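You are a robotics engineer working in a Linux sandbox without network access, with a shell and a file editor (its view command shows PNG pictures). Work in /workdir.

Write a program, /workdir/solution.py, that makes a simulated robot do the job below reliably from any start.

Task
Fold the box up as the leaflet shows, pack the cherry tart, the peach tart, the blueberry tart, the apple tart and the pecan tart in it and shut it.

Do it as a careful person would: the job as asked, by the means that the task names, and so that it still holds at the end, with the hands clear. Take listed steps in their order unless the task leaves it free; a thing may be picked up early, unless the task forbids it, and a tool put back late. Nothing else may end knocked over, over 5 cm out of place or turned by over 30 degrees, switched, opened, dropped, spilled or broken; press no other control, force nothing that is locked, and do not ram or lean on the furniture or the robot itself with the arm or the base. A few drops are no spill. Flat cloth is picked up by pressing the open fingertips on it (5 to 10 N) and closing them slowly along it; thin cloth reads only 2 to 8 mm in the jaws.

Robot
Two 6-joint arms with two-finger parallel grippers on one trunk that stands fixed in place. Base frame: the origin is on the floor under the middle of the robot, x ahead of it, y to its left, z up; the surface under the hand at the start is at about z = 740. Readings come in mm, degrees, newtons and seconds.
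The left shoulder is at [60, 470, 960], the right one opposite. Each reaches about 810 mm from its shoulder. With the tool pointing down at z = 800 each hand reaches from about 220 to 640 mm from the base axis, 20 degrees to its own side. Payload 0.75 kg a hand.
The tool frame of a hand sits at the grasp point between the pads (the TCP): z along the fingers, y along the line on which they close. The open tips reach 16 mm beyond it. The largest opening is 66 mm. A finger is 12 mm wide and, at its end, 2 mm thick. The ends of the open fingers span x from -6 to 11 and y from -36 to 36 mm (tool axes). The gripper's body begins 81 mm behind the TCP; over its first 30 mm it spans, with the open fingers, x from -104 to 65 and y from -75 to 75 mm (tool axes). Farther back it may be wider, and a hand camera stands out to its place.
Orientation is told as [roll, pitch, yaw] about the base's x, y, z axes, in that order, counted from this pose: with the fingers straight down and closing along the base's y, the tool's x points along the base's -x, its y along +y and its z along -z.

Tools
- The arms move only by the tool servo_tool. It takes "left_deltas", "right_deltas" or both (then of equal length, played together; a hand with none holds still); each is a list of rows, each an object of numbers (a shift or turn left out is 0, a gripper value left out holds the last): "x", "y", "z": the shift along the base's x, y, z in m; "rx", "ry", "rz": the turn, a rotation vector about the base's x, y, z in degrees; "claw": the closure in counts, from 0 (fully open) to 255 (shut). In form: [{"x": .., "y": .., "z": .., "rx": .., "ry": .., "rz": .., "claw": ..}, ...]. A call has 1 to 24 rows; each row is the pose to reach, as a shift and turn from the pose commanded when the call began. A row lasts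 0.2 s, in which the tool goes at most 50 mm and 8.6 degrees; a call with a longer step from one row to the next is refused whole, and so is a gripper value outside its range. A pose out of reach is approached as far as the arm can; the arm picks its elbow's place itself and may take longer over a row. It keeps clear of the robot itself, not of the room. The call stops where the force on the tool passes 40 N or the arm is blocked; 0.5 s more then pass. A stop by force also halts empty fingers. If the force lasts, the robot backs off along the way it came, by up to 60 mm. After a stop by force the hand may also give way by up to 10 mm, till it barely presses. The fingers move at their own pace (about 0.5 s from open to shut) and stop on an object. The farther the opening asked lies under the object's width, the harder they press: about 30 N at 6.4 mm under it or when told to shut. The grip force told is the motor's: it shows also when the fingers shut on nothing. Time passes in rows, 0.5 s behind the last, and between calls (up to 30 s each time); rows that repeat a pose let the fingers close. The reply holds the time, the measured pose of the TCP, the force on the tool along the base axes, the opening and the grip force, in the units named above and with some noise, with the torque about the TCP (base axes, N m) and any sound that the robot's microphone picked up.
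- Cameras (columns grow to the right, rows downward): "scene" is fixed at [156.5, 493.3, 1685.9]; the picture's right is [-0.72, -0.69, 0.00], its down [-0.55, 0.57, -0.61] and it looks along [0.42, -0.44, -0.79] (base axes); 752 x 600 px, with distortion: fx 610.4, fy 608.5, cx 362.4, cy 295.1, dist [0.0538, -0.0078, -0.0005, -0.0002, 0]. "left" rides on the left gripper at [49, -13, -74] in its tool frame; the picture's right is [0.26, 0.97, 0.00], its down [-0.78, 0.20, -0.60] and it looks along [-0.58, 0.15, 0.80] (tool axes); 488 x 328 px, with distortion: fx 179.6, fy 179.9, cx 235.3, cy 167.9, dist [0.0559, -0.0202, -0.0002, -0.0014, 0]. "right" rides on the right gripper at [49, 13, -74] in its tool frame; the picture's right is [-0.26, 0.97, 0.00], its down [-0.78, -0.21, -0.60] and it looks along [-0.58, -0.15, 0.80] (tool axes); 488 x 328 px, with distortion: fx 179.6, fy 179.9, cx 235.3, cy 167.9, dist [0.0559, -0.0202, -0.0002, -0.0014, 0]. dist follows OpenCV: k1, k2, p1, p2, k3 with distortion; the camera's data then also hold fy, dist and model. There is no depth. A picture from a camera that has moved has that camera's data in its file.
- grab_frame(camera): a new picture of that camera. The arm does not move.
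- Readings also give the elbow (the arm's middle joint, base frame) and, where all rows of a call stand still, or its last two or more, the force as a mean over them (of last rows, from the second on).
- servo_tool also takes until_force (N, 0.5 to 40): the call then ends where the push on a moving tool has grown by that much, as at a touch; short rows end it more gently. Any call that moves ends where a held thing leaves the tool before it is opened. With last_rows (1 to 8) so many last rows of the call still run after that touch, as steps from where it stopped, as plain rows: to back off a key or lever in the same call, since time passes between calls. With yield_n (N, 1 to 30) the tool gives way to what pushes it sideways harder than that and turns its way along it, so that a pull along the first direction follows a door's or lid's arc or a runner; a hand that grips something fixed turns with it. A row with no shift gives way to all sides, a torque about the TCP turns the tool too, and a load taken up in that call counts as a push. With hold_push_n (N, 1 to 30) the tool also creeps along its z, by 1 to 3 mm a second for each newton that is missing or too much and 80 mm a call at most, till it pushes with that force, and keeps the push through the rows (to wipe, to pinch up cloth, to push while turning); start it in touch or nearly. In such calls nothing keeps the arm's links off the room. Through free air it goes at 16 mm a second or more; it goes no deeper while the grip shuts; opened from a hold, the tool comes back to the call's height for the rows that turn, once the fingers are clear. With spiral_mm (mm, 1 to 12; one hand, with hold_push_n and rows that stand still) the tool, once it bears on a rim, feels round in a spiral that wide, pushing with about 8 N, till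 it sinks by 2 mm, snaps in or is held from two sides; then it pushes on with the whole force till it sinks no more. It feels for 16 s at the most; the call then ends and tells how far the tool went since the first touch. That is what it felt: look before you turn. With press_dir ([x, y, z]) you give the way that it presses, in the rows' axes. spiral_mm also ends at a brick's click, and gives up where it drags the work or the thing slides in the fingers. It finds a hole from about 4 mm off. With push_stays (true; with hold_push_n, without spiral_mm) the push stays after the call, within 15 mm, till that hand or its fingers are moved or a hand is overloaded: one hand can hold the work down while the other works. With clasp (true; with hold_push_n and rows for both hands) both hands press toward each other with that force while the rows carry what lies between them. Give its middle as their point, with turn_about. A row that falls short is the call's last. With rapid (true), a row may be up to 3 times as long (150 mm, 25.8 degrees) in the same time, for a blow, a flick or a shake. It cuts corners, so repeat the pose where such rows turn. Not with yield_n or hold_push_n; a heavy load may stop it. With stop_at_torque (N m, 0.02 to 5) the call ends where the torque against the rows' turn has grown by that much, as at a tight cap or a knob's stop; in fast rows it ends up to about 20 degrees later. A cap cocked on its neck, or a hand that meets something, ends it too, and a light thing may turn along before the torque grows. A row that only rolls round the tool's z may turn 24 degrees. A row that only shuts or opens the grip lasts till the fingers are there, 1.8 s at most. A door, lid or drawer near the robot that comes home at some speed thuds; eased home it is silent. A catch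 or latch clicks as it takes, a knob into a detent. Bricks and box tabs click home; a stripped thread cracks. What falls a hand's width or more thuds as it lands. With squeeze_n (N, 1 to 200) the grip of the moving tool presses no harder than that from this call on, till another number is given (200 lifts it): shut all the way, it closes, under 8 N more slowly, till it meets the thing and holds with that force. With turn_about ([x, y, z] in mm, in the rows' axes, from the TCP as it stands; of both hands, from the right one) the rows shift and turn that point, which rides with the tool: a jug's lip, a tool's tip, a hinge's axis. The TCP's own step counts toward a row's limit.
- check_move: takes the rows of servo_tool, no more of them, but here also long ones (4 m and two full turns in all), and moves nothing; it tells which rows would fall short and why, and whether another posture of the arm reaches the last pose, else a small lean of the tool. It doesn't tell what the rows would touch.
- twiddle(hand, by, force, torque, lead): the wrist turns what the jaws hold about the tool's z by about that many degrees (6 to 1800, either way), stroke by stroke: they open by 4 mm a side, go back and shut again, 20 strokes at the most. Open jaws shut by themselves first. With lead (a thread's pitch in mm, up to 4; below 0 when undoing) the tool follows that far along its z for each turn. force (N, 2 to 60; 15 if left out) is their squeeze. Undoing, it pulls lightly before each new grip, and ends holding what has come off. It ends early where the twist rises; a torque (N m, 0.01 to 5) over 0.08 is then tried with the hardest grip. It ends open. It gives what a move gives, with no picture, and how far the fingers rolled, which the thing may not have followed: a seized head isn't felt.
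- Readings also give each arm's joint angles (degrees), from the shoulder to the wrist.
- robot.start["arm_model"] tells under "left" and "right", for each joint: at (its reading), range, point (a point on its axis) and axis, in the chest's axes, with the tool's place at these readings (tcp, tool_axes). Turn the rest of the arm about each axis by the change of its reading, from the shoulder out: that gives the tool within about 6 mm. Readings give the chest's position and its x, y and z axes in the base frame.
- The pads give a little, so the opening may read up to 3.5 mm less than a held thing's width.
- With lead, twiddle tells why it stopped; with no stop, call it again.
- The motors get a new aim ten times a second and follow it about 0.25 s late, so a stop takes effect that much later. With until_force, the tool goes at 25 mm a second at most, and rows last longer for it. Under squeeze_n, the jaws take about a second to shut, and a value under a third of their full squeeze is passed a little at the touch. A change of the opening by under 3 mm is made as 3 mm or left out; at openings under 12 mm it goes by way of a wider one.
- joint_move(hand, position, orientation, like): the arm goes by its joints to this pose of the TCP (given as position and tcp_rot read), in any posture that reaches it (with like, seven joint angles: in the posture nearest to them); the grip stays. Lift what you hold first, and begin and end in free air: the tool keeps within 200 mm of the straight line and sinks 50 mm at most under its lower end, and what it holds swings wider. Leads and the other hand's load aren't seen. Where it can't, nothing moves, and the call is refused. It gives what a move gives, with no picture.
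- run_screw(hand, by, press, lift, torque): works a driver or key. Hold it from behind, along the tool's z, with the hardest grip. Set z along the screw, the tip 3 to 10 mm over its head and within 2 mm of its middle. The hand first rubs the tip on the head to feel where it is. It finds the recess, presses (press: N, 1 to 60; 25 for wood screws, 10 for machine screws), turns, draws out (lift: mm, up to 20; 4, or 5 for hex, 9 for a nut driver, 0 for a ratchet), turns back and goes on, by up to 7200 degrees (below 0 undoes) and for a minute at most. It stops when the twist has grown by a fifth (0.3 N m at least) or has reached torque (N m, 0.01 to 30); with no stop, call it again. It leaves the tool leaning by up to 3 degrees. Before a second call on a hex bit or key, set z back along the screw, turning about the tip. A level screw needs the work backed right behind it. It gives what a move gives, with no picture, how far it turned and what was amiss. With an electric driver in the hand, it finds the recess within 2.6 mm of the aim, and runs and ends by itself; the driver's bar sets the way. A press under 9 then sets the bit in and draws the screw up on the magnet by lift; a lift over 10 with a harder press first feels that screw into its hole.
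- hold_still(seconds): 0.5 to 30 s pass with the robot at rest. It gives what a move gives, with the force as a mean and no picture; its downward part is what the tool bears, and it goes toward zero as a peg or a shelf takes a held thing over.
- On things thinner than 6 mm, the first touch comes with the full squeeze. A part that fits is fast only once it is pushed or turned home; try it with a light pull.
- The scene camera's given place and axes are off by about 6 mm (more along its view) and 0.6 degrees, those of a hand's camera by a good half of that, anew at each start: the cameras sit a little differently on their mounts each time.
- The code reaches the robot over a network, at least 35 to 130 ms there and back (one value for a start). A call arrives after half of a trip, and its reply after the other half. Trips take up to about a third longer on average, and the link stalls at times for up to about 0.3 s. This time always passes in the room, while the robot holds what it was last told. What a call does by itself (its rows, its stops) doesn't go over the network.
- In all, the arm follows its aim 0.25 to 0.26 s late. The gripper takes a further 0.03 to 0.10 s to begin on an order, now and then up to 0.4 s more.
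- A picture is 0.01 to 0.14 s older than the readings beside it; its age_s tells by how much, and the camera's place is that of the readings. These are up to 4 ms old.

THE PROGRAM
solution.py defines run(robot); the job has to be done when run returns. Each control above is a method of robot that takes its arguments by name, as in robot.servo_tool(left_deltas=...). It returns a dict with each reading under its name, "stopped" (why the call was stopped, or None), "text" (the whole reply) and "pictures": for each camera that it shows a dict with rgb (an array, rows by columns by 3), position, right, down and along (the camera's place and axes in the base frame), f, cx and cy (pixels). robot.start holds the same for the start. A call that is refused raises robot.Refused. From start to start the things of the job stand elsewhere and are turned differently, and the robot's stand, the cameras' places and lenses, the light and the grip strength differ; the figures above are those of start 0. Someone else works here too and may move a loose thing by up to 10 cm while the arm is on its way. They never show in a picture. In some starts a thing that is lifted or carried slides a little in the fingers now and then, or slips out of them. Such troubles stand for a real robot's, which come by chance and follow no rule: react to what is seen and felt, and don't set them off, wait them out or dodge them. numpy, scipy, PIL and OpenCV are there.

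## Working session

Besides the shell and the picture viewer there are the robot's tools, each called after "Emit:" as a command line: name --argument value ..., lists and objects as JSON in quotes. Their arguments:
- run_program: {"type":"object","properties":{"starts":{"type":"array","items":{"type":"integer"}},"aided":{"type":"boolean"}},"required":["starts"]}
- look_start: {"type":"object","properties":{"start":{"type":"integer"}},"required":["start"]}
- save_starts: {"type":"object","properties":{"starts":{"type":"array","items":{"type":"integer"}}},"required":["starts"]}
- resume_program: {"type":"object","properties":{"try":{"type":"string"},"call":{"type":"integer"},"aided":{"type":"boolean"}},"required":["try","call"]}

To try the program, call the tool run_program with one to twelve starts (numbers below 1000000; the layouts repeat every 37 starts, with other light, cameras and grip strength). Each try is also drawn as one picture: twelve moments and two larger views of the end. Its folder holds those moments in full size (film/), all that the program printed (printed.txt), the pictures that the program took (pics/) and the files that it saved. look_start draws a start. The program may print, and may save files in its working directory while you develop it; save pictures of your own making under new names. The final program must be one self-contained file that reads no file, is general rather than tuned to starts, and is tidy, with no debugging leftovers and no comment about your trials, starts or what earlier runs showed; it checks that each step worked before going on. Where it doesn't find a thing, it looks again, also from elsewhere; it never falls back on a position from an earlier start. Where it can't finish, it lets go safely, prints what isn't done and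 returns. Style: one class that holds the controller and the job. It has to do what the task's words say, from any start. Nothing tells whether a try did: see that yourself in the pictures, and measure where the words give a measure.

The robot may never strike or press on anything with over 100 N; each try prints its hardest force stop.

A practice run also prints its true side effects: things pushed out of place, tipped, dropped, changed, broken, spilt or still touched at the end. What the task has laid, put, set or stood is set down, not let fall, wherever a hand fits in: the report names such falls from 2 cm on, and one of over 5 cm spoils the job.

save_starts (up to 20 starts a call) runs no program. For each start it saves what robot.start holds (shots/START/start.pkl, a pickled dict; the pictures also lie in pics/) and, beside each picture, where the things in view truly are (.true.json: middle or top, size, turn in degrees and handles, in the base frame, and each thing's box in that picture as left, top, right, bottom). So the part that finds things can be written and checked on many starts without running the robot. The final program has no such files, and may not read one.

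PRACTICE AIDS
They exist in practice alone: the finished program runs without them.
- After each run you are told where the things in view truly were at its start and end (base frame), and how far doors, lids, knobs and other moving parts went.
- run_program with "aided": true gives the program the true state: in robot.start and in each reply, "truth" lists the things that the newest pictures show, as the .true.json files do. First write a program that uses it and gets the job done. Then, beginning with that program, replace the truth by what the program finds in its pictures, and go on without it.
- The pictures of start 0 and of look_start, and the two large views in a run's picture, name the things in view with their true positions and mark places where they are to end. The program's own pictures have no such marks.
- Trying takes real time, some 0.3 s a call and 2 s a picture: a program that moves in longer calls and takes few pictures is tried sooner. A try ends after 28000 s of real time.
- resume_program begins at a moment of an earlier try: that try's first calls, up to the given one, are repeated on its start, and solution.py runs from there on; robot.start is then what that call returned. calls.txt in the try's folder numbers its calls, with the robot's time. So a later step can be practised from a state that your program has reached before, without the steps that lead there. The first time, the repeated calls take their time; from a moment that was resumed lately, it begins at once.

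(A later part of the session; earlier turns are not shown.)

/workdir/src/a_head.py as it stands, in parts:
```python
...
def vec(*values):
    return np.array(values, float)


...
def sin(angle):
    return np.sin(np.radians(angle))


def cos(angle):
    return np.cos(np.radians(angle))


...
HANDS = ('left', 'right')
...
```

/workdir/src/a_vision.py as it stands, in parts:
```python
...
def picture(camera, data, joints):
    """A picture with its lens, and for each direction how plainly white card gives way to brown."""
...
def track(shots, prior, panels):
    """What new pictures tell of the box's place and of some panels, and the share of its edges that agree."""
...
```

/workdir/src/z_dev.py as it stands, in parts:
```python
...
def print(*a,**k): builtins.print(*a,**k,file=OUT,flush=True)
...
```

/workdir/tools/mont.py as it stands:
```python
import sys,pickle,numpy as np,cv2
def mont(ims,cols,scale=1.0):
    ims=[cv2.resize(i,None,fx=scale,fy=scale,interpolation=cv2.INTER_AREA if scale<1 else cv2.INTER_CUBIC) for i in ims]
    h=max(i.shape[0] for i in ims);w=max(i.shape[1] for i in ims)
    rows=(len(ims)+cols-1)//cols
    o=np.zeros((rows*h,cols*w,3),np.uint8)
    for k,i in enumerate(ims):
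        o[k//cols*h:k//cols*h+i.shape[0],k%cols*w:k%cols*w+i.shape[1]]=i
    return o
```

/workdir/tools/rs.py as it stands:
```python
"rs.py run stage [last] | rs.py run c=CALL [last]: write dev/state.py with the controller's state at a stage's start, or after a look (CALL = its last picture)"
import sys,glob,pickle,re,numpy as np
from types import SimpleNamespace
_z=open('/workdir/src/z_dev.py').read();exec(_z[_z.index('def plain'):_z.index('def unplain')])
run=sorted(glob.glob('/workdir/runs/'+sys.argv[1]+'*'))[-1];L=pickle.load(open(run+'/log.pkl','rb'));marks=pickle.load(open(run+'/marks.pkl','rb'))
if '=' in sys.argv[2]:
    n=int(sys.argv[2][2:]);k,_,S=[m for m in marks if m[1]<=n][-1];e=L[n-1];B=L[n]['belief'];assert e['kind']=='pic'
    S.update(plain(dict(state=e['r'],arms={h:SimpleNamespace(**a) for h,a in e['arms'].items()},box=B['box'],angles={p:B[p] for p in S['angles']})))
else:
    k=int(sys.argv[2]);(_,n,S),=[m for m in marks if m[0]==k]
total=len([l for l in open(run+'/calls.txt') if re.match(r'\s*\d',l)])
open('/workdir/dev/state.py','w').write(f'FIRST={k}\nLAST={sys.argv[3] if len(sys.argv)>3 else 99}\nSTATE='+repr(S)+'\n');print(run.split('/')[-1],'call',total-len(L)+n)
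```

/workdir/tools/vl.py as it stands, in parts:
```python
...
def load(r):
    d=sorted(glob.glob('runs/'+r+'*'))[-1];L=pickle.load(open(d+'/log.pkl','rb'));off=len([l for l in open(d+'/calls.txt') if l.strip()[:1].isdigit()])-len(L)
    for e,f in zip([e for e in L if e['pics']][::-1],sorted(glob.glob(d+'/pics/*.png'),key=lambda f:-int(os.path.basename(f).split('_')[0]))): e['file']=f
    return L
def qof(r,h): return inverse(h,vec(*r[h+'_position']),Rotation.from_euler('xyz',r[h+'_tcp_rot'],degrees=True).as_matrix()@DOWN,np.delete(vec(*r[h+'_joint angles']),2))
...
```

Emit:
run_program --starts '[7,23,27,2,5,6]' --aided true

```text
start 7: the program ran to its end; ended at 381 s after 236 calls; force stops 0; side effects: tart box is still touched; picture: runs/066_start7/film.png
truly, at the start (base frame, mm): box middle [464.0, -21.0, 741.0], turned -175.0 degrees; cherry tart middle [274.0, -467.0, 760.0], turned -120.0 degrees; box inside top [464.0, -23.0, 743.0], turned -175.0 degrees; peach tart middle [350.0, -516.0, 760.0], turned -80.0 degrees; blueberry tart middle [430.0, -558.0, 760.0], turned -40.0 degrees; apple tart middle [498.0, 374.0, 760.0], turned -79.0 degrees; pecan tart middle [471.0, 284.0, 760.0], turned -39.0 degrees; box right lid wing middle [379.0, -269.0, 741.0], turned to 0.0 degrees (shut 90.0, open 0.0); box right front ear middle [338.0, 91.0, 741.0], turned to -0.0 degrees (shut 90.0, open 0.0); box lid flap middle [494.0, -367.0, 741.0], turned to 0.0 degrees (shut 90.0, open 0.0); box lid middle [484.0, -256.0, 741.0], turned to 0.0 degrees (shut 90.0, open 0.0); box right side middle [348.0, -31.0, 741.0], turned to 0.0 degrees (shut 90.0, open 0.0); cooling board middle [351.0, -514.0, 745.0], turned -120.0 degrees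; box right back ear middle [359.0, -151.0, 741.0], turned to 0.0 degrees (shut 90.0, open 0.0); box front wall middle [453.0, 99.0, 741.0], turned to -0.0 degrees (shut 90.0, open 0.0); box wall top middle [451.0, 126.0, 741.0], turned to -0.0 degrees (shut 90.0, open 0.0)
truly, at the end (base frame, mm): box middle [413.0, -25.0, 741.0], turned -178.0 degrees; cherry tart middle [274.0, -467.0, 760.0], turned -120.0 degrees; box inside top [413.0, -26.0, 743.0], turned -178.0 degrees; peach tart middle [350.0, -516.0, 760.0], turned -80.0 degrees; blueberry tart middle [430.0, -558.0, 760.0], turned -40.0 degrees; apple tart middle [498.0, 374.0, 760.0], turned -79.0 degrees; pecan tart middle [471.0, 284.0, 760.0], turned -39.0 degrees; box back wall middle [417.0, -145.0, 742.0], turned to 0.0 degrees (shut 90.0, open 0.0); box right front ear middle [310.0, 93.0, 765.0], turned to -13.9 degrees (shut 90.0, open 0.0); box right side middle [321.0, -28.0, 766.0], turned to 89.4 degrees (shut 90.0, open 0.0); box left side middle [504.0, -21.0, 766.0], turned to 90.4 degrees (shut 90.0, open 0.0); box left back ear middle [520.0, -138.0, 766.0], turned to -25.8 degrees (shut 90.0, open 0.0); box right back ear middle [315.0, -146.0, 765.0], turned to -21.4 degrees (shut 90.0, open 0.0); box front wall middle [408.0, 96.0, 742.0], turned to 0.1 degrees (shut 90.0, open 0.0); box wall top middle [407.0, 124.0, 742.0], turned to 0.1 degrees (shut 90.0, open 0.0); box inner wall middle [406.0, 150.0, 742.0], turned to 1.1 degrees (shut 90.0, open 0.0)
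truly, parts that move: box right lid wing turns from 90 (shut) to 0 (open) degrees: 0 at the start, 0 to 0 on the way, 0 at the end; box right front ear turns from 90 (shut) to 0 (open) degrees: -0 at the start, -43.1 to 55.9 on the way, -13.9 at the end; box lid flap turns from 90 (shut) to 0 (open) degrees: 0 at the start, 0 to 0 on the way, 0 at the end; box lid turns from 90 (shut) to 0 (open) degrees: 0 at the start, 0 to 0 on the way, 0 at the end; box right side turns from 90 (shut) to 0 (open) degrees: 0 at the start, 0 to 150.1 on the way, 89.4 at the end; box right back ear turns from 90 (shut) to 0 (open) degrees: 0 at the start, -42.5 to 0.7 on the way, -21.4 at the end; box front wall turns from 90 (shut) to 0 (open) degrees: -0 at the start, -2.8 to 0.6 on the way, 0.1 at the end; box wall top turns from 90 (shut) to 0 (open) degrees: -0 at the start, -0 to 0.8 on the way, 0.1 at the end

start 23: the program ran to its end; ended at 373 s after 240 calls; force stops 0; side effects: tart box is still touched; picture: runs/066_start23/film.png
truly, at the start (base frame, mm): box middle [323.0, 91.0, 741.0], turned -161.0 degrees; cherry tart middle [565.0, -297.0, 760.0], turned 156.0 degrees; box inside top [323.0, 90.0, 743.0], turned -161.0 degrees; peach tart middle [524.0, -378.0, 760.0], turned -164.0 degrees; blueberry tart middle [492.0, -462.0, 760.0], turned -124.0 degrees; apple tart middle [572.0, 489.0, 760.0], turned -160.0 degrees; pecan tart middle [479.0, 501.0, 760.0], turned -120.0 degrees; box front wall middle [284.0, 206.0, 741.0], turned to -0.0 degrees (shut 90.0, open 0.0); box wall top middle [275.0, 232.0, 741.0], turned to -0.0 degrees (shut 90.0, open 0.0); box right lid wing middle [300.0, -170.0, 741.0], turned to 0.0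 degrees (shut 90.0, open 0.0); box left side middle [432.0, 128.0, 741.0], turned to 0.0 degrees (shut 90.0, open 0.0); box left front ear middle [393.0, 244.0, 741.0], turned to -0.0 degrees (shut 90.0, open 0.0); box inner wall middle [267.0, 257.0, 741.0], turned to 0.0 degrees (shut 90.0, open 0.0); box lid middle [399.0, -132.0, 741.0], turned to 0.0 degrees (shut 90.0, open 0.0); box right side middle [213.0, 54.0, 741.0], turned to 0.0 degrees (shut 90.0, open 0.0); box right back ear middle [252.0, -60.0, 741.0], turned to 0.0 degrees (shut 90.0, open 0.0)
truly, at the end (base frame, mm): box middle [406.0, 105.0, 741.0], turned -177.0 degrees; cherry tart middle [565.0, -297.0, 760.0], turned 156.0 degrees; box inside top [406.0, 104.0, 743.0], turned -177.0 degrees; peach tart middle [524.0, -378.0, 760.0], turned -164.0 degrees; blueberry tart middle [492.0, -462.0, 760.0], turned -124.0 degrees; apple tart middle [572.0, 489.0, 760.0], turned -160.0 degrees; pecan tart middle [479.0, 501.0, 760.0], turned -120.0 degrees; box back wall middle [413.0, -15.0, 741.0], turned to 0.0 degrees (shut 90.0, open 0.0); box right front ear middle [302.0, 221.0, 765.0], turned to -11.0 degrees (shut 90.0, open 0.0); box left side middle [496.0, 111.0, 766.0], turned to 93.9 degrees (shut 90.0, open 0.0); box right side middle [314.0, 100.0, 766.0], turned to 88.9 degrees (shut 90.0, open 0.0); box left back ear middle [519.0, -3.0, 767.0], turned to -38.5 degrees (shut 90.0, open 0.0); box right back ear middle [312.0, -19.0, 765.0], turned to -19.6 degrees (shut 90.0, open 0.0); box front wall middle [399.0, 226.0, 741.0], turned to -0.0 degrees (shut 90.0, open 0.0); box wall top middle [397.0, 253.0, 742.0], turned to 0.2 degrees (shut 90.0, open 0.0); box inner wall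 middle [396.0, 280.0, 742.0], turned to 1.1 degrees (shut 90.0, open 0.0)
truly, parts that move: box front wall turns from 90 (shut) to 0 (open) degrees: -0 at the start, -2.2 to 0.4 on the way, -0 at the end; box wall top turns from 90 (shut) to 0 (open) degrees: -0 at the start, -0 to 0.8 on the way, 0.2 at the end; box right lid wing turns from 90 (shut) to 0 (open) degrees: 0 at the start, 0 to 0.1 on the way, 0.1 at the end; box left side turns from 90 (shut) to 0 (open) degrees: 0 at the start, 0 to 158.1 on the way, 93.9 at the end; box left front ear turns from 90 (shut) to 0 (open) degrees: -0 at the start, -69.9 to 50.4 on the way, -38.5 at the end; box inner wall turns from 90 (shut) to 0 (open) degrees: 0 at the start, 0 to 1.3 on the way, 1.1 at the end; box lid turns from 90 (shut) to 0 (open) degrees: 0 at the start, 0 to 0 on the way, -0 at the end; box right side turns from 90 (shut) to 0 (open) degrees: 0 at the start, 0 to 149.3 on the way, 88.9 at the end

start 27: the program ran to its end; ended at 389 s after 261 calls; force stops 0; side effects: tart box is still touched; picture: runs/066_start27/film.png
truly, at the start (base frame, mm): box middle [376.0, 97.0, 741.0], turned 153.0 degrees; cherry tart middle [307.0, -379.0, 760.0], turned -100.0 degrees; box inside top [375.0, 95.0, 743.0], turned 153.0 degrees; peach tart middle [395.0, -399.0, 760.0], turned -60.0 degrees; blueberry tart middle [484.0, -410.0, 760.0], turned -20.0 degrees; apple tart middle [439.0, 479.0, 760.0], turned -125.0 degrees; pecan tart middle [355.0, 436.0, 760.0], turned -85.0 degrees; box left lid wing middle [363.0, -165.0, 741.0], turned to 0.0 degrees (shut 90.0, open 0.0); box front wall middle [430.0, 205.0, 741.0], turned to -0.0 degrees (shut 90.0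, open 0.0); box right front ear middle [328.0, 258.0, 741.0], turned to -0.0 degrees (shut 90.0, open 0.0); box wall top middle [443.0, 229.0, 741.0], turned to -0.0 degrees (shut 90.0, open 0.0); box right side middle [273.0, 149.0, 741.0], turned to 0.0 degrees (shut 90.0, open 0.0); box inner wall middle [455.0, 253.0, 741.0], turned to 0.0 degrees (shut 90.0, open 0.0); box left back ear middle [425.0, -63.0, 741.0], turned to 0.0 degrees (shut 90.0, open 0.0); box lid middle [270.0, -114.0, 741.0], turned to 0.0 degrees (shut 90.0, open 0.0); box left front ear middle [534.0, 154.0, 741.0], turned to -0.0 degrees (shut 90.0, open 0.0)
truly, at the end (base frame, mm): box middle [406.0, 60.0, 741.0], turned -179.0 degrees; cherry tart middle [307.0, -379.0, 760.0], turned -100.0 degrees; box inside top [406.0, 59.0, 743.0], turned -179.0 degrees; peach tart middle [395.0, -399.0, 760.0], turned -60.0 degrees; blueberry tart middle [484.0, -410.0, 760.0], turned -20.0 degrees; apple tart middle [439.0, 479.0, 760.0], turned -125.0 degrees; pecan tart middle [355.0, 436.0, 760.0], turned -85.0 degrees; box back wall middle [408.0, -60.0, 742.0], turned to 0.0 degrees (shut 90.0, open 0.0); box right front ear middle [308.0, 181.0, 765.0], turned to -7.1 degrees (shut 90.0, open 0.0); box right side middle [314.0, 59.0, 766.0], turned to 88.3 degrees (shut 90.0, open 0.0); box left side middle [498.0, 62.0, 766.0], turned to 87.6 degrees (shut 90.0, open 0.0); box left back ear middle [508.0, -57.0, 765.0], turned to -14.8 degrees (shut 90.0, open 0.0); box right back ear middle [308.0, -61.0, 765.0], turned to -16.9 degrees (shut 90.0, open 0.0); box front wall middle [404.0, 181.0, 741.0], turned to -0.0 degrees (shut 90.0, open 0.0); box wall top middle [403.0, 208.0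, 742.0], turned to 0.0 degrees (shut 90.0, open 0.0); box inner wall middle [403.0, 235.0, 742.0], turned to 1.1 degrees (shut 90.0, open 0.0)
truly, parts that move: box left lid wing turns from 90 (shut) to 0 (open) degrees: 0 at the start, 0 to 0.1 on the way, 0.1 at the end; box front wall turns from 90 (shut) to 0 (open) degrees: -0 at the start, -1.6 to 0.6 on the way, -0 at the end; box right front ear turns from 90 (shut) to 0 (open) degrees: -0 at the start, -35.7 to 55.6 on the way, -7.1 at the end; box wall top turns from 90 (shut) to 0 (open) degrees: -0 at the start, -0 to 0.8 on the way, 0 at the end; box right side turns from 90 (shut) to 0 (open) degrees: 0 at the start, 0 to 148.2 on the way, 88.3 at the end; box inner wall turns from 90 (shut) to 0 (open) degrees: 0 at the start, 0 to 1.2 on the way, 1.1 at the end; box left back ear turns from 90 (shut) to 0 (open) degrees: 0 at the start, -32 to 0 on the way, -14.8 at the end; box lid turns from 90 (shut) to 0 (open) degrees: 0 at the start, 0 to 0 on the way, -0 at the end

start 2: the program ran to its end; ended at 400 s after 259 calls; force stops 0; side effects: tart box is still touched; picture: runs/066_start2/film.png
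truly, at the start (base frame, mm): box middle [409.0, 4.0, 741.0], turned 151.0 degrees; cherry tart middle [425.0, -386.0, 760.0], turned -78.0 degrees; box inside top [408.0, 3.0, 743.0], turned 151.0 degrees; peach tart middle [514.0, -371.0, 760.0], turned -38.0 degrees; blueberry tart middle [601.0, -348.0, 760.0], turned 2.0 degrees; apple tart middle [510.0, 373.0, 760.0], turned 26.0 degrees; pecan tart middle [604.0, 370.0, 760.0], turned 66.0 degrees; box right front ear middle [369.0, 168.0, 741.0], turned to -0.0 degrees (shut 90.0, open 0.0); box left lid wing middle [383.0, -256.0, 741.0], turned to 0.0 degrees (shut 90.0, open 0.0); box right side middle [308.0, 61.0, 741.0], turned to 0.0 degrees (shut 90.0, open 0.0); box lid middle [293.0, -201.0, 741.0], turned to 0.0 degrees (shut 90.0, open 0.0); box left back ear middle [450.0, -157.0, 741.0], turned to 0.0 degrees (shut 90.0, open 0.0); box back wall middle [350.0, -101.0, 741.0], turned to -0.0 degrees (shut 90.0, open 0.0); box front wall middle [468.0, 109.0, 741.0], turned to -0.0 degrees (shut 90.0, open 0.0); box wall top middle [482.0, 133.0, 741.0], turned to -0.0 degrees (shut 90.0, open 0.0); box inner wall middle [495.0, 157.0, 741.0], turned to 0.0 degrees (shut 90.0, open 0.0)
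truly, at the end (base frame, mm): box middle [414.0, 68.0, 741.0], turned 180.0 degrees; cherry tart middle [425.0, -386.0, 760.0], turned -78.0 degrees; box inside top [414.0, 66.0, 743.0], turned 180.0 degrees; peach tart middle [514.0, -371.0, 760.0], turned -38.0 degrees; blueberry tart middle [601.0, -348.0, 760.0], turned 2.0 degrees; apple tart middle [510.0, 373.0, 760.0], turned 26.0 degrees; pecan tart middle [604.0, 370.0, 760.0], turned 66.0 degrees; box back wall middle [413.0, -53.0, 742.0], turned to 0.0 degrees (shut 90.0, open 0.0); box right front ear middle [315.0, 190.0, 766.0], turned to -16.8 degrees (shut 90.0, open 0.0); box right side middle [323.0, 69.0, 766.0], turned to 89.9 degrees (shut 90.0, open 0.0); box left side middle [506.0, 68.0, 766.0], turned to 88.2 degrees (shut 90.0, open 0.0); box left back ear middle [514.0, -51.0, 765.0], turned to -17.4 degrees (shut 90.0, open 0.0); box right back ear middle [311.0, -49.0, 765.0], turned to -23.5 degrees (shut 90.0, open 0.0); box front wall middle [415.0, 189.0, 742.0], turned to 0.5 degrees (shut 90.0, open 0.0); box wall top middle [415.0, 216.0, 742.0], turned to 0.7 degrees (shut 90.0, open 0.0); box inner wall middle [415.0, 243.0, 743.0], turned to 1.1 degrees (shut 90.0, open 0.0)
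truly, parts that move: box right front ear turns from 90 (shut) to 0 (open) degrees: -0 at the start, -46.1 to 56 on the way, -16.8 at the end; box left lid wing turns from 90 (shut) to 0 (open) degrees: 0 at the start, 0 to 0.1 on the way, 0.1 at the end; box right side turns from 90 (shut) to 0 (open) degrees: 0 at the start, 0 to 150.9 on the way, 89.9 at the end; box lid turns from 90 (shut) to 0 (open) degrees: 0 at the start, 0 to 0 on the way, -0 at the end; box left back ear turns from 90 (shut) to 0 (open) degrees: 0 at the start, -36.8 to 0 on the way, -17.4 at the end; box back wall turns from 90 (shut) to 0 (open) degrees: -0 at the start, -0 to 0.5 on the way, 0 at the end; box front wall turns from 90 (shut) to 0 (open) degrees: -0 at the start, -2.5 to 0.5 on the way, 0.5 at the end; box wall top turns from 90 (shut) to 0 (open) degrees: -0 at the start, -0 to 0.8 on the way, 0.7 at the end

start 5: the program ran to its end; ended at 346 s after 215 calls; force stops 0; side effects: tart box is still touched; picture: runs/066_start5/film.png
truly, at the start (base frame, mm): box middle [420.0, 98.0, 741.0], turned -176.0 degrees; cherry tart middle [381.0, -425.0, 760.0], turned -59.0 degrees; box inside top [420.0, 96.0, 743.0], turned -176.0 degrees; peach tart middle [460.0, -383.0, 760.0], turned -19.0 degrees; blueberry tart middle [535.0, -332.0, 760.0], turned 21.0 degrees; apple tart middle [389.0, 559.0, 760.0], turned -156.0 degrees; pecan tart middle [295.0, 564.0, 760.0], turned -116.0 degrees; box right lid wing middle [330.0, -148.0, 741.0], turned to 0.0 degrees (shut 90.0, open 0.0); box right back ear middle [313.0, -29.0, 741.0], turned to 0.0 degrees (shut 90.0, open 0.0); box lid middle [435.0, -138.0, 741.0], turned to 0.0 degrees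 (shut 90.0, open 0.0); box back wall middle [428.0, -22.0, 741.0], turned to -0.0 degrees (shut 90.0, open 0.0); box front wall middle [413.0, 219.0, 741.0], turned to -0.0 degrees (shut 90.0, open 0.0); box wall top middle [411.0, 246.0, 741.0], turned to -0.0 degrees (shut 90.0, open 0.0); box right front ear middle [297.0, 213.0, 741.0], turned to -0.0 degrees (shut 90.0, open 0.0); box inner wall middle [409.0, 273.0, 741.0], turned to 0.0 degrees (shut 90.0, open 0.0); box right side middle [305.0, 91.0, 741.0], turned to 0.0 degrees (shut 90.0, open 0.0)
truly, at the end (base frame, mm): box middle [404.0, 97.0, 741.0], turned -179.0 degrees; cherry tart middle [381.0, -425.0, 760.0], turned -59.0 degrees; box inside top [405.0, 96.0, 743.0], turned -179.0 degrees; peach tart middle [460.0, -383.0, 760.0], turned -19.0 degrees; blueberry tart middle [535.0, -332.0, 760.0], turned 21.0 degrees; apple tart middle [389.0, 559.0, 760.0], turned -156.0 degrees; pecan tart middle [295.0, 564.0, 760.0], turned -116.0 degrees; box back wall middle [407.0, -23.0, 741.0], turned to 0.0 degrees (shut 90.0, open 0.0); box right front ear middle [307.0, 217.0, 765.0], turned to -4.4 degrees (shut 90.0, open 0.0); box right side middle [312.0, 95.0, 766.0], turned to 88.0 degrees (shut 90.0, open 0.0); box left side middle [494.0, 99.0, 766.0], turned to 94.4 degrees (shut 90.0, open 0.0); box left back ear middle [514.0, -14.0, 767.0], turned to -40.2 degrees (shut 90.0, open 0.0); box right back ear middle [308.0, -24.0, 765.0], turned to -15.7 degrees (shut 90.0, open 0.0); box front wall middle [402.0, 218.0, 741.0], turned to -0.0 degrees (shut 90.0, open 0.0); box wall top middle [401.0, 245.0, 742.0], turned to 0.0 degrees (shut 90.0, open 0.0); box inner wall middle [400.0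, 272.0, 742.0], turned to 1.0 degrees (shut 90.0, open 0.0)
truly, parts that move: box right lid wing turns from 90 (shut) to 0 (open) degrees: 0 at the start, 0 to 0.1 on the way, 0.1 at the end; box right back ear turns from 90 (shut) to 0 (open) degrees: 0 at the start, -32.5 to 0.7 on the way, -15.7 at the end; box lid turns from 90 (shut) to 0 (open) degrees: 0 at the start, 0 to 0 on the way, -0 at the end; box back wall turns from 90 (shut) to 0 (open) degrees: -0 at the start, -0 to 0.5 on the way, 0 at the end; box front wall turns from 90 (shut) to 0 (open) degrees: -0 at the start, -2.2 to 0.6 on the way, -0 at the end; box wall top turns from 90 (shut) to 0 (open) degrees: -0 at the start, -0 to 0.8 on the way, 0 at the end; box right front ear turns from 90 (shut) to 0 (open) degrees: -0 at the start, -33.8 to 56 on the way, -4.4 at the end; box inner wall turns from 90 (shut) to 0 (open) degrees: 0 at the start, 0 to 1.3 on the way, 1 at the end

start 6: the program ran to its end; ended at 379 s after 235 calls; force stops 0; side effects: tart box is still touched; picture: runs/066_start6/film.png
truly, at the start (base frame, mm): box middle [375.0, 143.0, 741.0], turned -155.0 degrees; cherry tart middle [623.0, -452.0, 760.0], turned 60.0 degrees; box inside top [376.0, 141.0, 743.0], turned -155.0 degrees; peach tart middle [547.0, -403.0, 760.0], turned 100.0 degrees; blueberry tart middle [468.0, -361.0, 760.0], turned 140.0 degrees; apple tart middle [392.0, 498.0, 760.0], turned 37.0 degrees; pecan tart middle [485.0, 513.0, 760.0], turned 77.0 degrees; box front wall middle [324.0, 253.0, 741.0], turned to -0.0 degrees (shut 90.0, open 0.0); box wall top middle [313.0, 277.0, 741.0], turned to -0.0 degrees (shut 90.0, open 0.0); box inner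 wall middle [301.0, 302.0, 741.0], turned to 0.0 degrees (shut 90.0, open 0.0); box left front ear middle [428.0, 303.0, 741.0], turned to -0.0 degrees (shut 90.0, open 0.0); box left side middle [480.0, 192.0, 741.0], turned to 0.0 degrees (shut 90.0, open 0.0); box right back ear middle [321.0, -15.0, 741.0], turned to 0.0 degrees (shut 90.0, open 0.0); box right front ear middle [219.0, 205.0, 741.0], turned to -0.0 degrees (shut 90.0, open 0.0); box right lid wing middle [380.0, -119.0, 741.0], turned to 0.0 degrees (shut 90.0, open 0.0); box right side middle [270.0, 94.0, 741.0], turned to 0.0 degrees (shut 90.0, open 0.0)
truly, at the end (base frame, mm): box middle [411.0, 74.0, 741.0], turned -176.0 degrees; cherry tart middle [623.0, -452.0, 760.0], turned 60.0 degrees; box inside top [411.0, 72.0, 743.0], turned -176.0 degrees; peach tart middle [547.0, -403.0, 760.0], turned 100.0 degrees; blueberry tart middle [468.0, -361.0, 760.0], turned 140.0 degrees; apple tart middle [392.0, 498.0, 760.0], turned 37.0 degrees; pecan tart middle [485.0, 513.0, 760.0], turned 77.0 degrees; box back wall middle [419.0, -46.0, 742.0], turned to 0.1 degrees (shut 90.0, open 0.0); box right front ear middle [302.0, 188.0, 766.0], turned to -19.3 degrees (shut 90.0, open 0.0); box left side middle [501.0, 80.0, 766.0], turned to 93.5 degrees (shut 90.0, open 0.0); box right side middle [320.0, 68.0, 766.0], turned to 90.6 degrees (shut 90.0, open 0.0); box left back ear middle [524.0, -33.0, 766.0], turned to -37.1 degrees (shut 90.0, open 0.0); box right back ear middle [316.0, -50.0, 766.0], turned to -26.1 degrees (shut 90.0, open 0.0); box front wall middle [403.0, 195.0, 742.0], turned to 0.1 degrees (shut 90.0, open 0.0); box wall top middle [401.0, 222.0, 742.0], turned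 to 0.1 degrees (shut 90.0, open 0.0); box inner wall middle [399.0, 249.0, 742.0], turned to 1.0 degrees (shut 90.0, open 0.0)
truly, parts that move: box front wall turns from 90 (shut) to 0 (open) degrees: -0 at the start, -2.6 to 0.6 on the way, 0.1 at the end; box wall top turns from 90 (shut) to 0 (open) degrees: -0 at the start, -0 to 0.8 on the way, 0.1 at the end; box inner wall turns from 90 (shut) to 0 (open) degrees: 0 at the start, 0 to 1.5 on the way, 1 at the end; box left front ear turns from 90 (shut) to 0 (open) degrees: -0 at the start, -68.4 to 50 on the way, -36.9 at the end; box left side turns from 90 (shut) to 0 (open) degrees: 0 at the start, 0 to 157.7 on the way, 93.5 at the end; box right back ear turns from 90 (shut) to 0 (open) degrees: 0 at the start, -49.7 to 0.7 on the way, -26.1 at the end; box right front ear turns from 90 (shut) to 0 (open) degrees: -0 at the start, -50.2 to 56.5 on the way, -19.3 at the end; box right lid wing turns from 90 (shut) to 0 (open) degrees: 0 at the start, 0 to 0.1 on the way, 0.1 at the end
```

```bash
cd /workdir; grep -h " put\]" runs/064_*/out.txt | awk '{print $4,$5}' | cut -c1-22 | tr '\n' ';'; echo; grep -h FAIL runs/064_*/out.txt runs/066_*/out.txt| cut -c1-120; awk 'length>120{print FILENAME":"FNR": "length}' src/[a-y]_*.py; grep -h "FE[-+]=" runs/066_*/out.txt | grep overfold | grep "S[-+]=" | sed 's/.*\] //; s/was.*true([^)]*)//' | cut -c1-70
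```

```text
0.64 was(1;0.71 was(-0;0.69 was(-1;0.70 was(-2;0.70 was(-0;0.80 was(0;0.85 was(0;0.83 was(-0;0.84 was(-5;0.80 was(-0;0.70 was(1;0.69 was(-0;0.78 was(-0;0.77 was(-4;0.77 was(-0;0.86 was(-0;0.87 was(-0;0.88 was(-0;0.90 was(-1;0.85 was(-0;0.75 was(0;0.77 was(0;0.77 was(-1;0.76 was(-1;0.69 was(1;0.79 was(-0;0.83 was(0;0.77 was(0;0.83 was(2;0.80 was(0;0.84 was(-1;0.84 was(0;0.78 was(0;0.65 was(-1;0.66 was(-0;0.85 was(-0;0.82 was(0;0.81 was(0;0.84 was(0;0.82 was(-0;
[328 r fold_ear] 0.57 FAIL was(0 0 0) true(-1 3 -0) BE-=87/87
[488 r take] 0.59 FAIL was(0 0 0) true(0 2 -0) inner=102/90 back=33/33 lid=-1
[406 r fold_ear] 0.58 FAIL was(0 0 0) true(8 -2 1) BE+=87/86
src/b_motion.py:210: 125
src/g_pack.py:25: 123
src/g_pack.py:40: 122
0.87   S-=88/88 FE-=-9/-8 BE-=-17/-17
0.80   S+=90/90 FE+=-22/-17 BE+=-23/-24
0.85   S-=92/94 FE-=-38/-38 BE-=-38/-38
0.76   S+=89/89 FE+=-13/-11 BE+=-20/-20
0.79   S-=87/88 FE-=-5/-5 BE-=-18/-15
0.83   S+=88/88 FE+=-10/-7 BE+=-17/-17
0.91   S-=94/95 FE-=-40/-40 BE-=-39/-40
0.83   S+=87/88 FE+=-5/-4 BE+=-16/-16
0.95   S-=93/94 FE-=-37/-37 BE-=-36/-37
0.92   S+=89/91 FE+=-20/-19 BE+=-26/-26
0.92   S-=90/91 FE-=-20/-21 BE-=-25/-26
0.82   S+=89/89 FE+=-18/-14 BE+=-21/-21
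```

```bash
cd /workdir; cat tools/gb.py; grep " put\]" runs/064_start1/out.txt | cut -c1-140
```

```text
"gb.py runs.. [only=a,b] [all=1]: replay the logged glances with the present vision; prints those that fail or are off"
import sys,re;a=sys.argv[1:];exec(open('tools/vl.py').read());kw=dict(x.split('=') for x in a if '=' in x);a=[x for x in a if '=' not in x]
exec('class G:\n'+open('src/d_look.py').read())
LONG={v:k for k,v in SHORT.items()}
def shot_at(e):
    (k,c),=e['pics'].items();c={**c,'rgb':cv2.imread(e['file'])[:,:,::-1]};s=picture(k,c,{h:qof(e['r'],h) for h in HANDS});s.e=e;return s
class Bench(G):
    def belief(s): return s.B
    def shoot(s,camera): return s.shots[camera=='scene']
    def set_frame(s,*b): s.box=vec(*b)
_track=track;SH=[]
def track(*x):
    r=_track(*x);SH.append(r[1]);Bench.last=r[0];return r
for run in a:
    L=load(run);d=sorted(glob.glob('runs/'+run+'*'))[-1];T=truths(L);offs=[];out=[];t0=time.time();shares=[]
    for line in open(d+'/out.txt'):
        m=re.match(r'\[(\d+) (\w) (\w+)\]',line)
        if not m or 'only' in kw and m[1] not in kw['only'].split(','): continue
        n=int(m[1]);e=L[n-1];b=Bench();b.B=e['belief'];b.box=b.B['box'];b.angles=b.B;b.shots=[shot_at(e),shot_at(L[n])]
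        panels=e.get('panels') if 'panels' in e else [LONG[x] for x,y in re.findall(r' ([\w+-]+)=(-?\d+)',line) if m[3] not in('hold','slide_tray','put','slide_blank','slip_beneath') and x!='top' and not(x=='inner' and 'front=' not in line) and not(x=='flap' and m[3]=='inspect' and y=='0')]
        SH.clear();ok=b.glance(b.shots[0].camera,*panels);A=true_angles(e['truth']+L[n]['truth']);t=T.get(n+1);shares.append(SH[-1])
        off=vec(*((t['box']-b.box)[:2]),wrap(t['box'][2]-b.box[2])) if t else np.zeros(3);offs.append(off)
        err={SHORT[p]:(round(b.angles[p]),round(A[p])) for p in panels if p in A and p!='top' and abs(A[p]-b.angles[p])>3.5}
        out.append((n,m[3],ok,np.round(SH,2),off,err,[SHORT[p] for p in panels]))
        if 'only' in kw: out[-1]+=([draw(s,Bench.last,n,1) for s in b.shots],)
    med=np.median(offs,0)
    print(run,len(out),'glances; share q10/q50',np.percentile(shares,[10,50]),'s/glance %.2f'%((time.time()-t0)/len(out)))
    for n,w,ok,sh,off,err,panels,*_ in out:
        if 'only' in kw or not ok or err or np.abs(off-med).max()>3 or sh[-1]<.78: print('  ',n,w,'' if ok else 'FAIL',sh,(off-med).round(1),panels,err or '')
    if 'only' in kw: show([im for o in out for im in o[-1]],int(kw.get('c',4)),float(kw.get('s',.8)))
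[582 r put] 0.64  was(1 1 0) true(0 3 -0) inner=102/91
[601 r put] 0.71  was(-0 1 -0) true(-0 4 -0) inner=102/91
[620 r put] 0.69  was(-1 -0 -0) true(-1 4 -0) inner=102/91
[639 l put] 0.70  was(-2 -2 0) true(-2 2 -0) inner=102/91
[656 l put] 0.70  was(-0 -0 0) true(-2 1 -0) inner=102/91
```

```bash
cd /workdir; python3 tools/gb.py 064_start1 only=582,639 c=2 s=1.3 2>&1 | tail -5; grep -n "def draw" -A14 tools/vl.py
```

```text
                       weights=wgt)
    slices_having_nans = np.isnan(arr[-1, ...])
                                  ~~~^^^^^^^^^
IndexError: index -1 is out of bounds for axis 0 with size 0
21:def draw(shot,B,tag='',sc=1,reach=2.5):
22-    im=shot.rgb[:,:,::-1].astype(np.uint8);im=(im*np.where(shot.clear,1,.6)[...,None]+np.where(shot.clear[...,None],0,(50,0,0))).astype(np.uint8)
23-    m=match(shot,B,reach);r=misses(m,B,placed(B));uv=project(shot,B,in_base(B['box'],edge_ends(placed(B),m.chosen)[0]));o=np.zeros(2)
24-    if shot.camera=='scene':
25-        c=project(shot,B,in_base(B['box'],vec(0,80,30)));o=np.clip(c-(244,164),0,(752-488,600-328)).astype(int);im=im[o[1]:o[1]+328,o[0]:o[0]+488]
26-    im=cv2.resize(im,None,fx=sc,fy=sc,interpolation=cv2.INTER_CUBIC)
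27-    for p,f,x in zip(uv,m.found,r): cv2.circle(im,tuple((((p-o+.5)*sc-.5)*16).astype(int)),int(12*max(1,sc/1.5)),(0,200,0) if f and abs(x)<1 else (0,200,255) if f else (0,0,255),-1,cv2.LINE_AA,4)
28-    if shot.camera!='scene': im=cv2.rotate(im,cv2.ROTATE_180)
29-    cv2.putText(im,str(tag),(5,20),0,.6,(0,0,255),2);return im
30-def show(ims,c=3,s=1): cv2.imwrite('v/a.png',mont(ims,c,s))
31-def truths(L,A=None):
32-    "true frame and angles at every picture, carried forward"
33-    A={p:0. for p in PANELS} if A is None else dict(A);out={};f=None
34-    for i,e in enumerate(L):
35-        if e['pics']:
```

```bash
cd /workdir; sed -i 's/(\\d+) (\\w) (\\w+)\\\]/(\\d+) (\\w) (\\w+)\\]/' tools/gb.py; python3 tools/gb.py 064_start1/ only=582,639 c=2 s=1.3 2>&1 | tail -5; python3 - <<'EOF'
import glob
print(sorted(glob.glob('/workdir/runs/064_start1*')))
EOF
```

```text
Traceback (most recent call last):
  File "/workdir/tools/gb.py", line 15, in <module>
    L=load(run);d=sorted(glob.glob('runs/'+run+'*'))[-1];T=truths(L);offs=[];out=[];t0=time.time();shares=[]
  File "<string>", line 8, in load
NotADirectoryError: [Errno 20] Not a directory: 'runs/064_start1/solution.py/log.pkl'
['/workdir/runs/064_start1', '/workdir/runs/064_start13', '/workdir/runs/064_start15', '/workdir/runs/064_start17']
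```

```bash
cd /workdir; sed -i "s#sorted(glob.glob('runs/'+r+'\*'))\[-1\]#(glob.glob('runs/'+r) or sorted(glob.glob('runs/'+r+'*')))[-1]#" tools/vl.py; sed -i "s#sorted(glob.glob('runs/'+run+'\*'))\[-1\]#(glob.glob('runs/'+run) or sorted(glob.glob('runs/'+run+'*')))[-1]#" tools/gb.py; sed -i "s#sorted(glob.glob('/workdir/runs/'+sys.argv\[1\]+'\*'))\[-1\]#(glob.glob('/workdir/runs/'+sys.argv[1]) or sorted(glob.glob('/workdir/runs/'+sys.argv[1]+'*')))[-1]#" tools/rs.py; python3 tools/gb.py 064_start1 only=582,639 c=2 s=1.3 2>&1 | tail -5
```

```text
064_start1 2 glances; share q10/q50 [0.64 0.67] s/glance 2.78
   582 put  [0.64] [-1.1 -0.6  0.1] [] 
   639 put  [0.7] [ 1.1  0.6 -0.1] [] 
```

View /workdir/v/a.png

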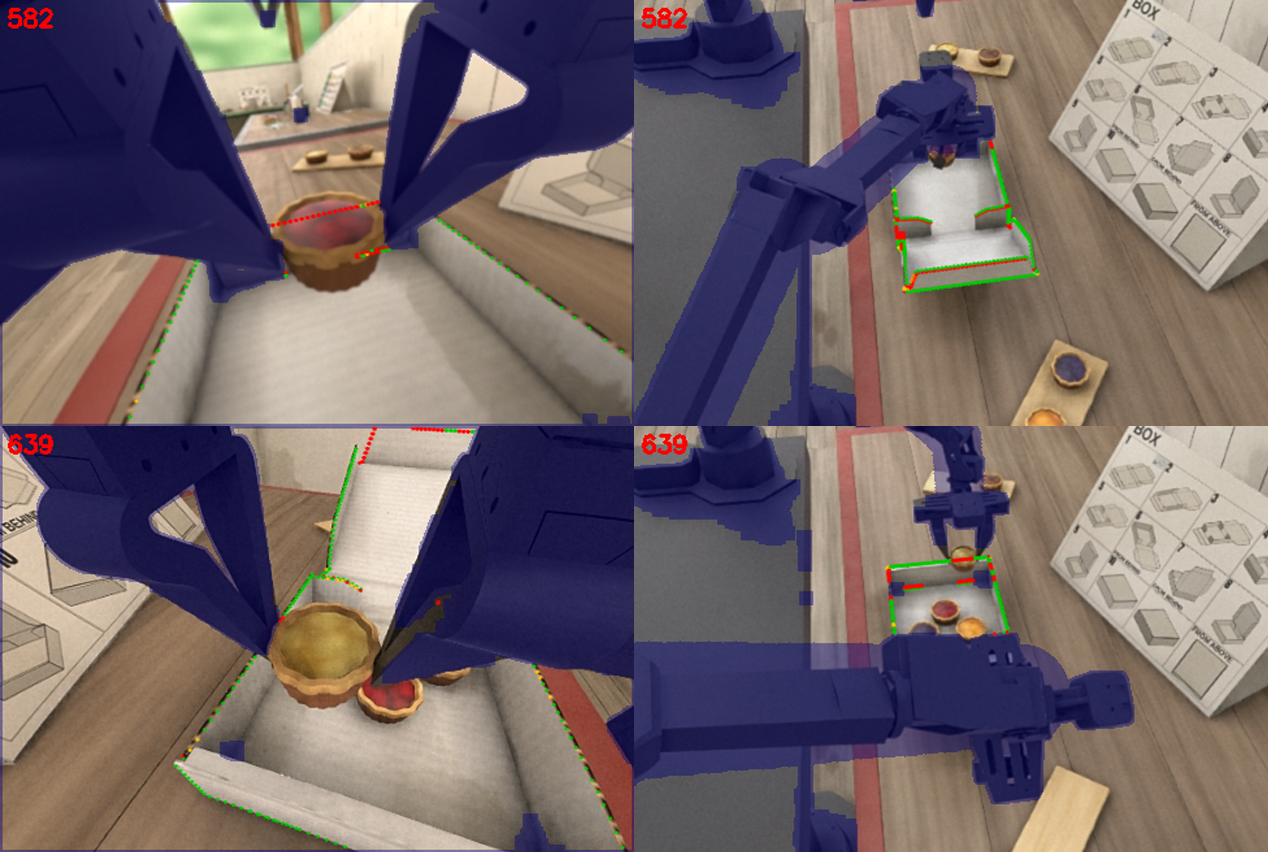

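```bash
cd /workdir; cat > /tmp/w.py <<'EOF'
import sys,re;exec(open('tools/vl.py').read());rng=np.random.default_rng(0)
def shot_at(e):
    (k,c),=e['pics'].items();c={**c,'rgb':cv2.imread(e['file'])[:,:,::-1]};return picture(k,c,{h:qof(e['r'],h) for h in HANDS})
for run in sys.argv[1:]:
    L=load(run);idx=[i for i,e in enumerate(L) if 'panels' in e][::4];res=[]
    for i in idx:
        e=L[i];B=e['belief'];shots=[shot_at(e),shot_at(L[i+1])];b0,s0=track(shots,B,e['panels'])
        a=rng.uniform(0,360);d=rng.uniform(60,100);P={**B,'box':B['box']+vec(d*cos(a),d*sin(a),rng.uniform(-15,15))};b1,s1=track(shots,P,e['panels'])
        P={**B,'box':B['box']+vec(190*cos(a),190*sin(a),rng.choice([-1,1])*55)};b2,s2=track(shots,P,e['panels'])
        ok=lambda b:np.abs(b['box']-b0['box']).max()<5
        res.append(f"{e['where'].split(':')[0][:7]}:{s0:.2f}|{s1:.2f}{'' if ok(b1) else 'X'}|{s2:.2f}{'' if ok(b2) else 'X'}")
    print(run,' '.join(res),flush=True)
EOF
(python3 /tmp/w.py 064_start1 064_start9 > /tmp/w1.txt &); python3 /tmp/w.py 064_start27 064_start15; sleep 20; cat /tmp/w1.txt
```

```text
064_start27 slide_b:0.96|0.96|0.00X slide_b:0.93|0.93|0.06X inspect:0.92|0.92|0.28X lift_ea:0.96|0.96|-0.35X slide_b:0.98|0.98|0.27X overfol:0.93|0.93|0.15X inspect:0.95|0.95|0.13X flatten:0.94|0.93|-0.20X slide_b:0.91|0.91|0.13X fold_ea:0.85|0.85|-0.26X fold_ea:0.82|0.82|0.13X inspect:0.80|0.82|-0.22X inspect:0.82|0.62|-0.29X turn_wi:0.82|0.82|0.01X hold:0.82|0.82|0.04X take:0.78|0.78|-0.09X put:0.75|0.75|0.00X put:0.69|0.68|0.30X
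064_start15 slide_b:0.94|0.94|0.21X slide_b:0.98|0.98|0.08X lift_ea:0.99|0.99|-0.13X slide_b:0.95|0.95|0.35X lift_ea:0.89|0.89|0.08X overfol:0.80|0.80|-0.29X hold:0.85|0.85|0.14X fold_ea:0.94|0.94|-0.15X fold_ea:0.85|0.85|0.10X inspect:0.95|0.75|-0.22X slip_be:0.94|0.94|0.22X inspect:0.92|0.92|0.10X inspect:0.80|0.79|-0.07X inspect:0.87|0.87|0.22X put:0.77|0.77|0.16X
064_start1 slide_b:0.78|0.78|0.19X slide_b:0.93|0.93|0.20X inspect:0.98|0.98|0.18X flatten:0.93|0.93|-0.21X slide_b:0.95|0.95|0.06X lift_ea:0.94|0.94|-0.17X slide_b:0.95|0.95|0.18X fold_ea:0.92|0.92|0.17X hold:0.95|0.95|0.20X fold_ea:0.79|0.79|0.20X inspect:0.90|0.84|0.24X slip_be:0.79|0.79|0.13X inspect:0.88|0.88|0.18X inspect:0.78|0.78|-0.26X inspect:0.74|0.75|-0.01X inspect:0.81|0.82|0.10X put:0.70|0.70|0.17X
064_start9 slide_b:0.97|0.97|0.18X slide_b:0.97|0.97|0.11X inspect:0.97|0.97|0.16X flatten:0.97|0.97|-0.11X slide_b:0.98|0.98|0.16X lift_ea:0.95|0.95|-0.20X slide_b:0.97|0.97|0.15X fold_ea:0.94|0.94|0.13X hold:0.94|0.94|0.20X fold_ea:0.86|0.86|-0.25X inspect:0.82|0.82|-0.26X turn_wi:0.89|0.89|-0.15X hold:0.87|0.87|0.21X take:0.86|0.86|-0.15X put:0.85|0.85|0.13X put:0.82|0.83|0.19X
```

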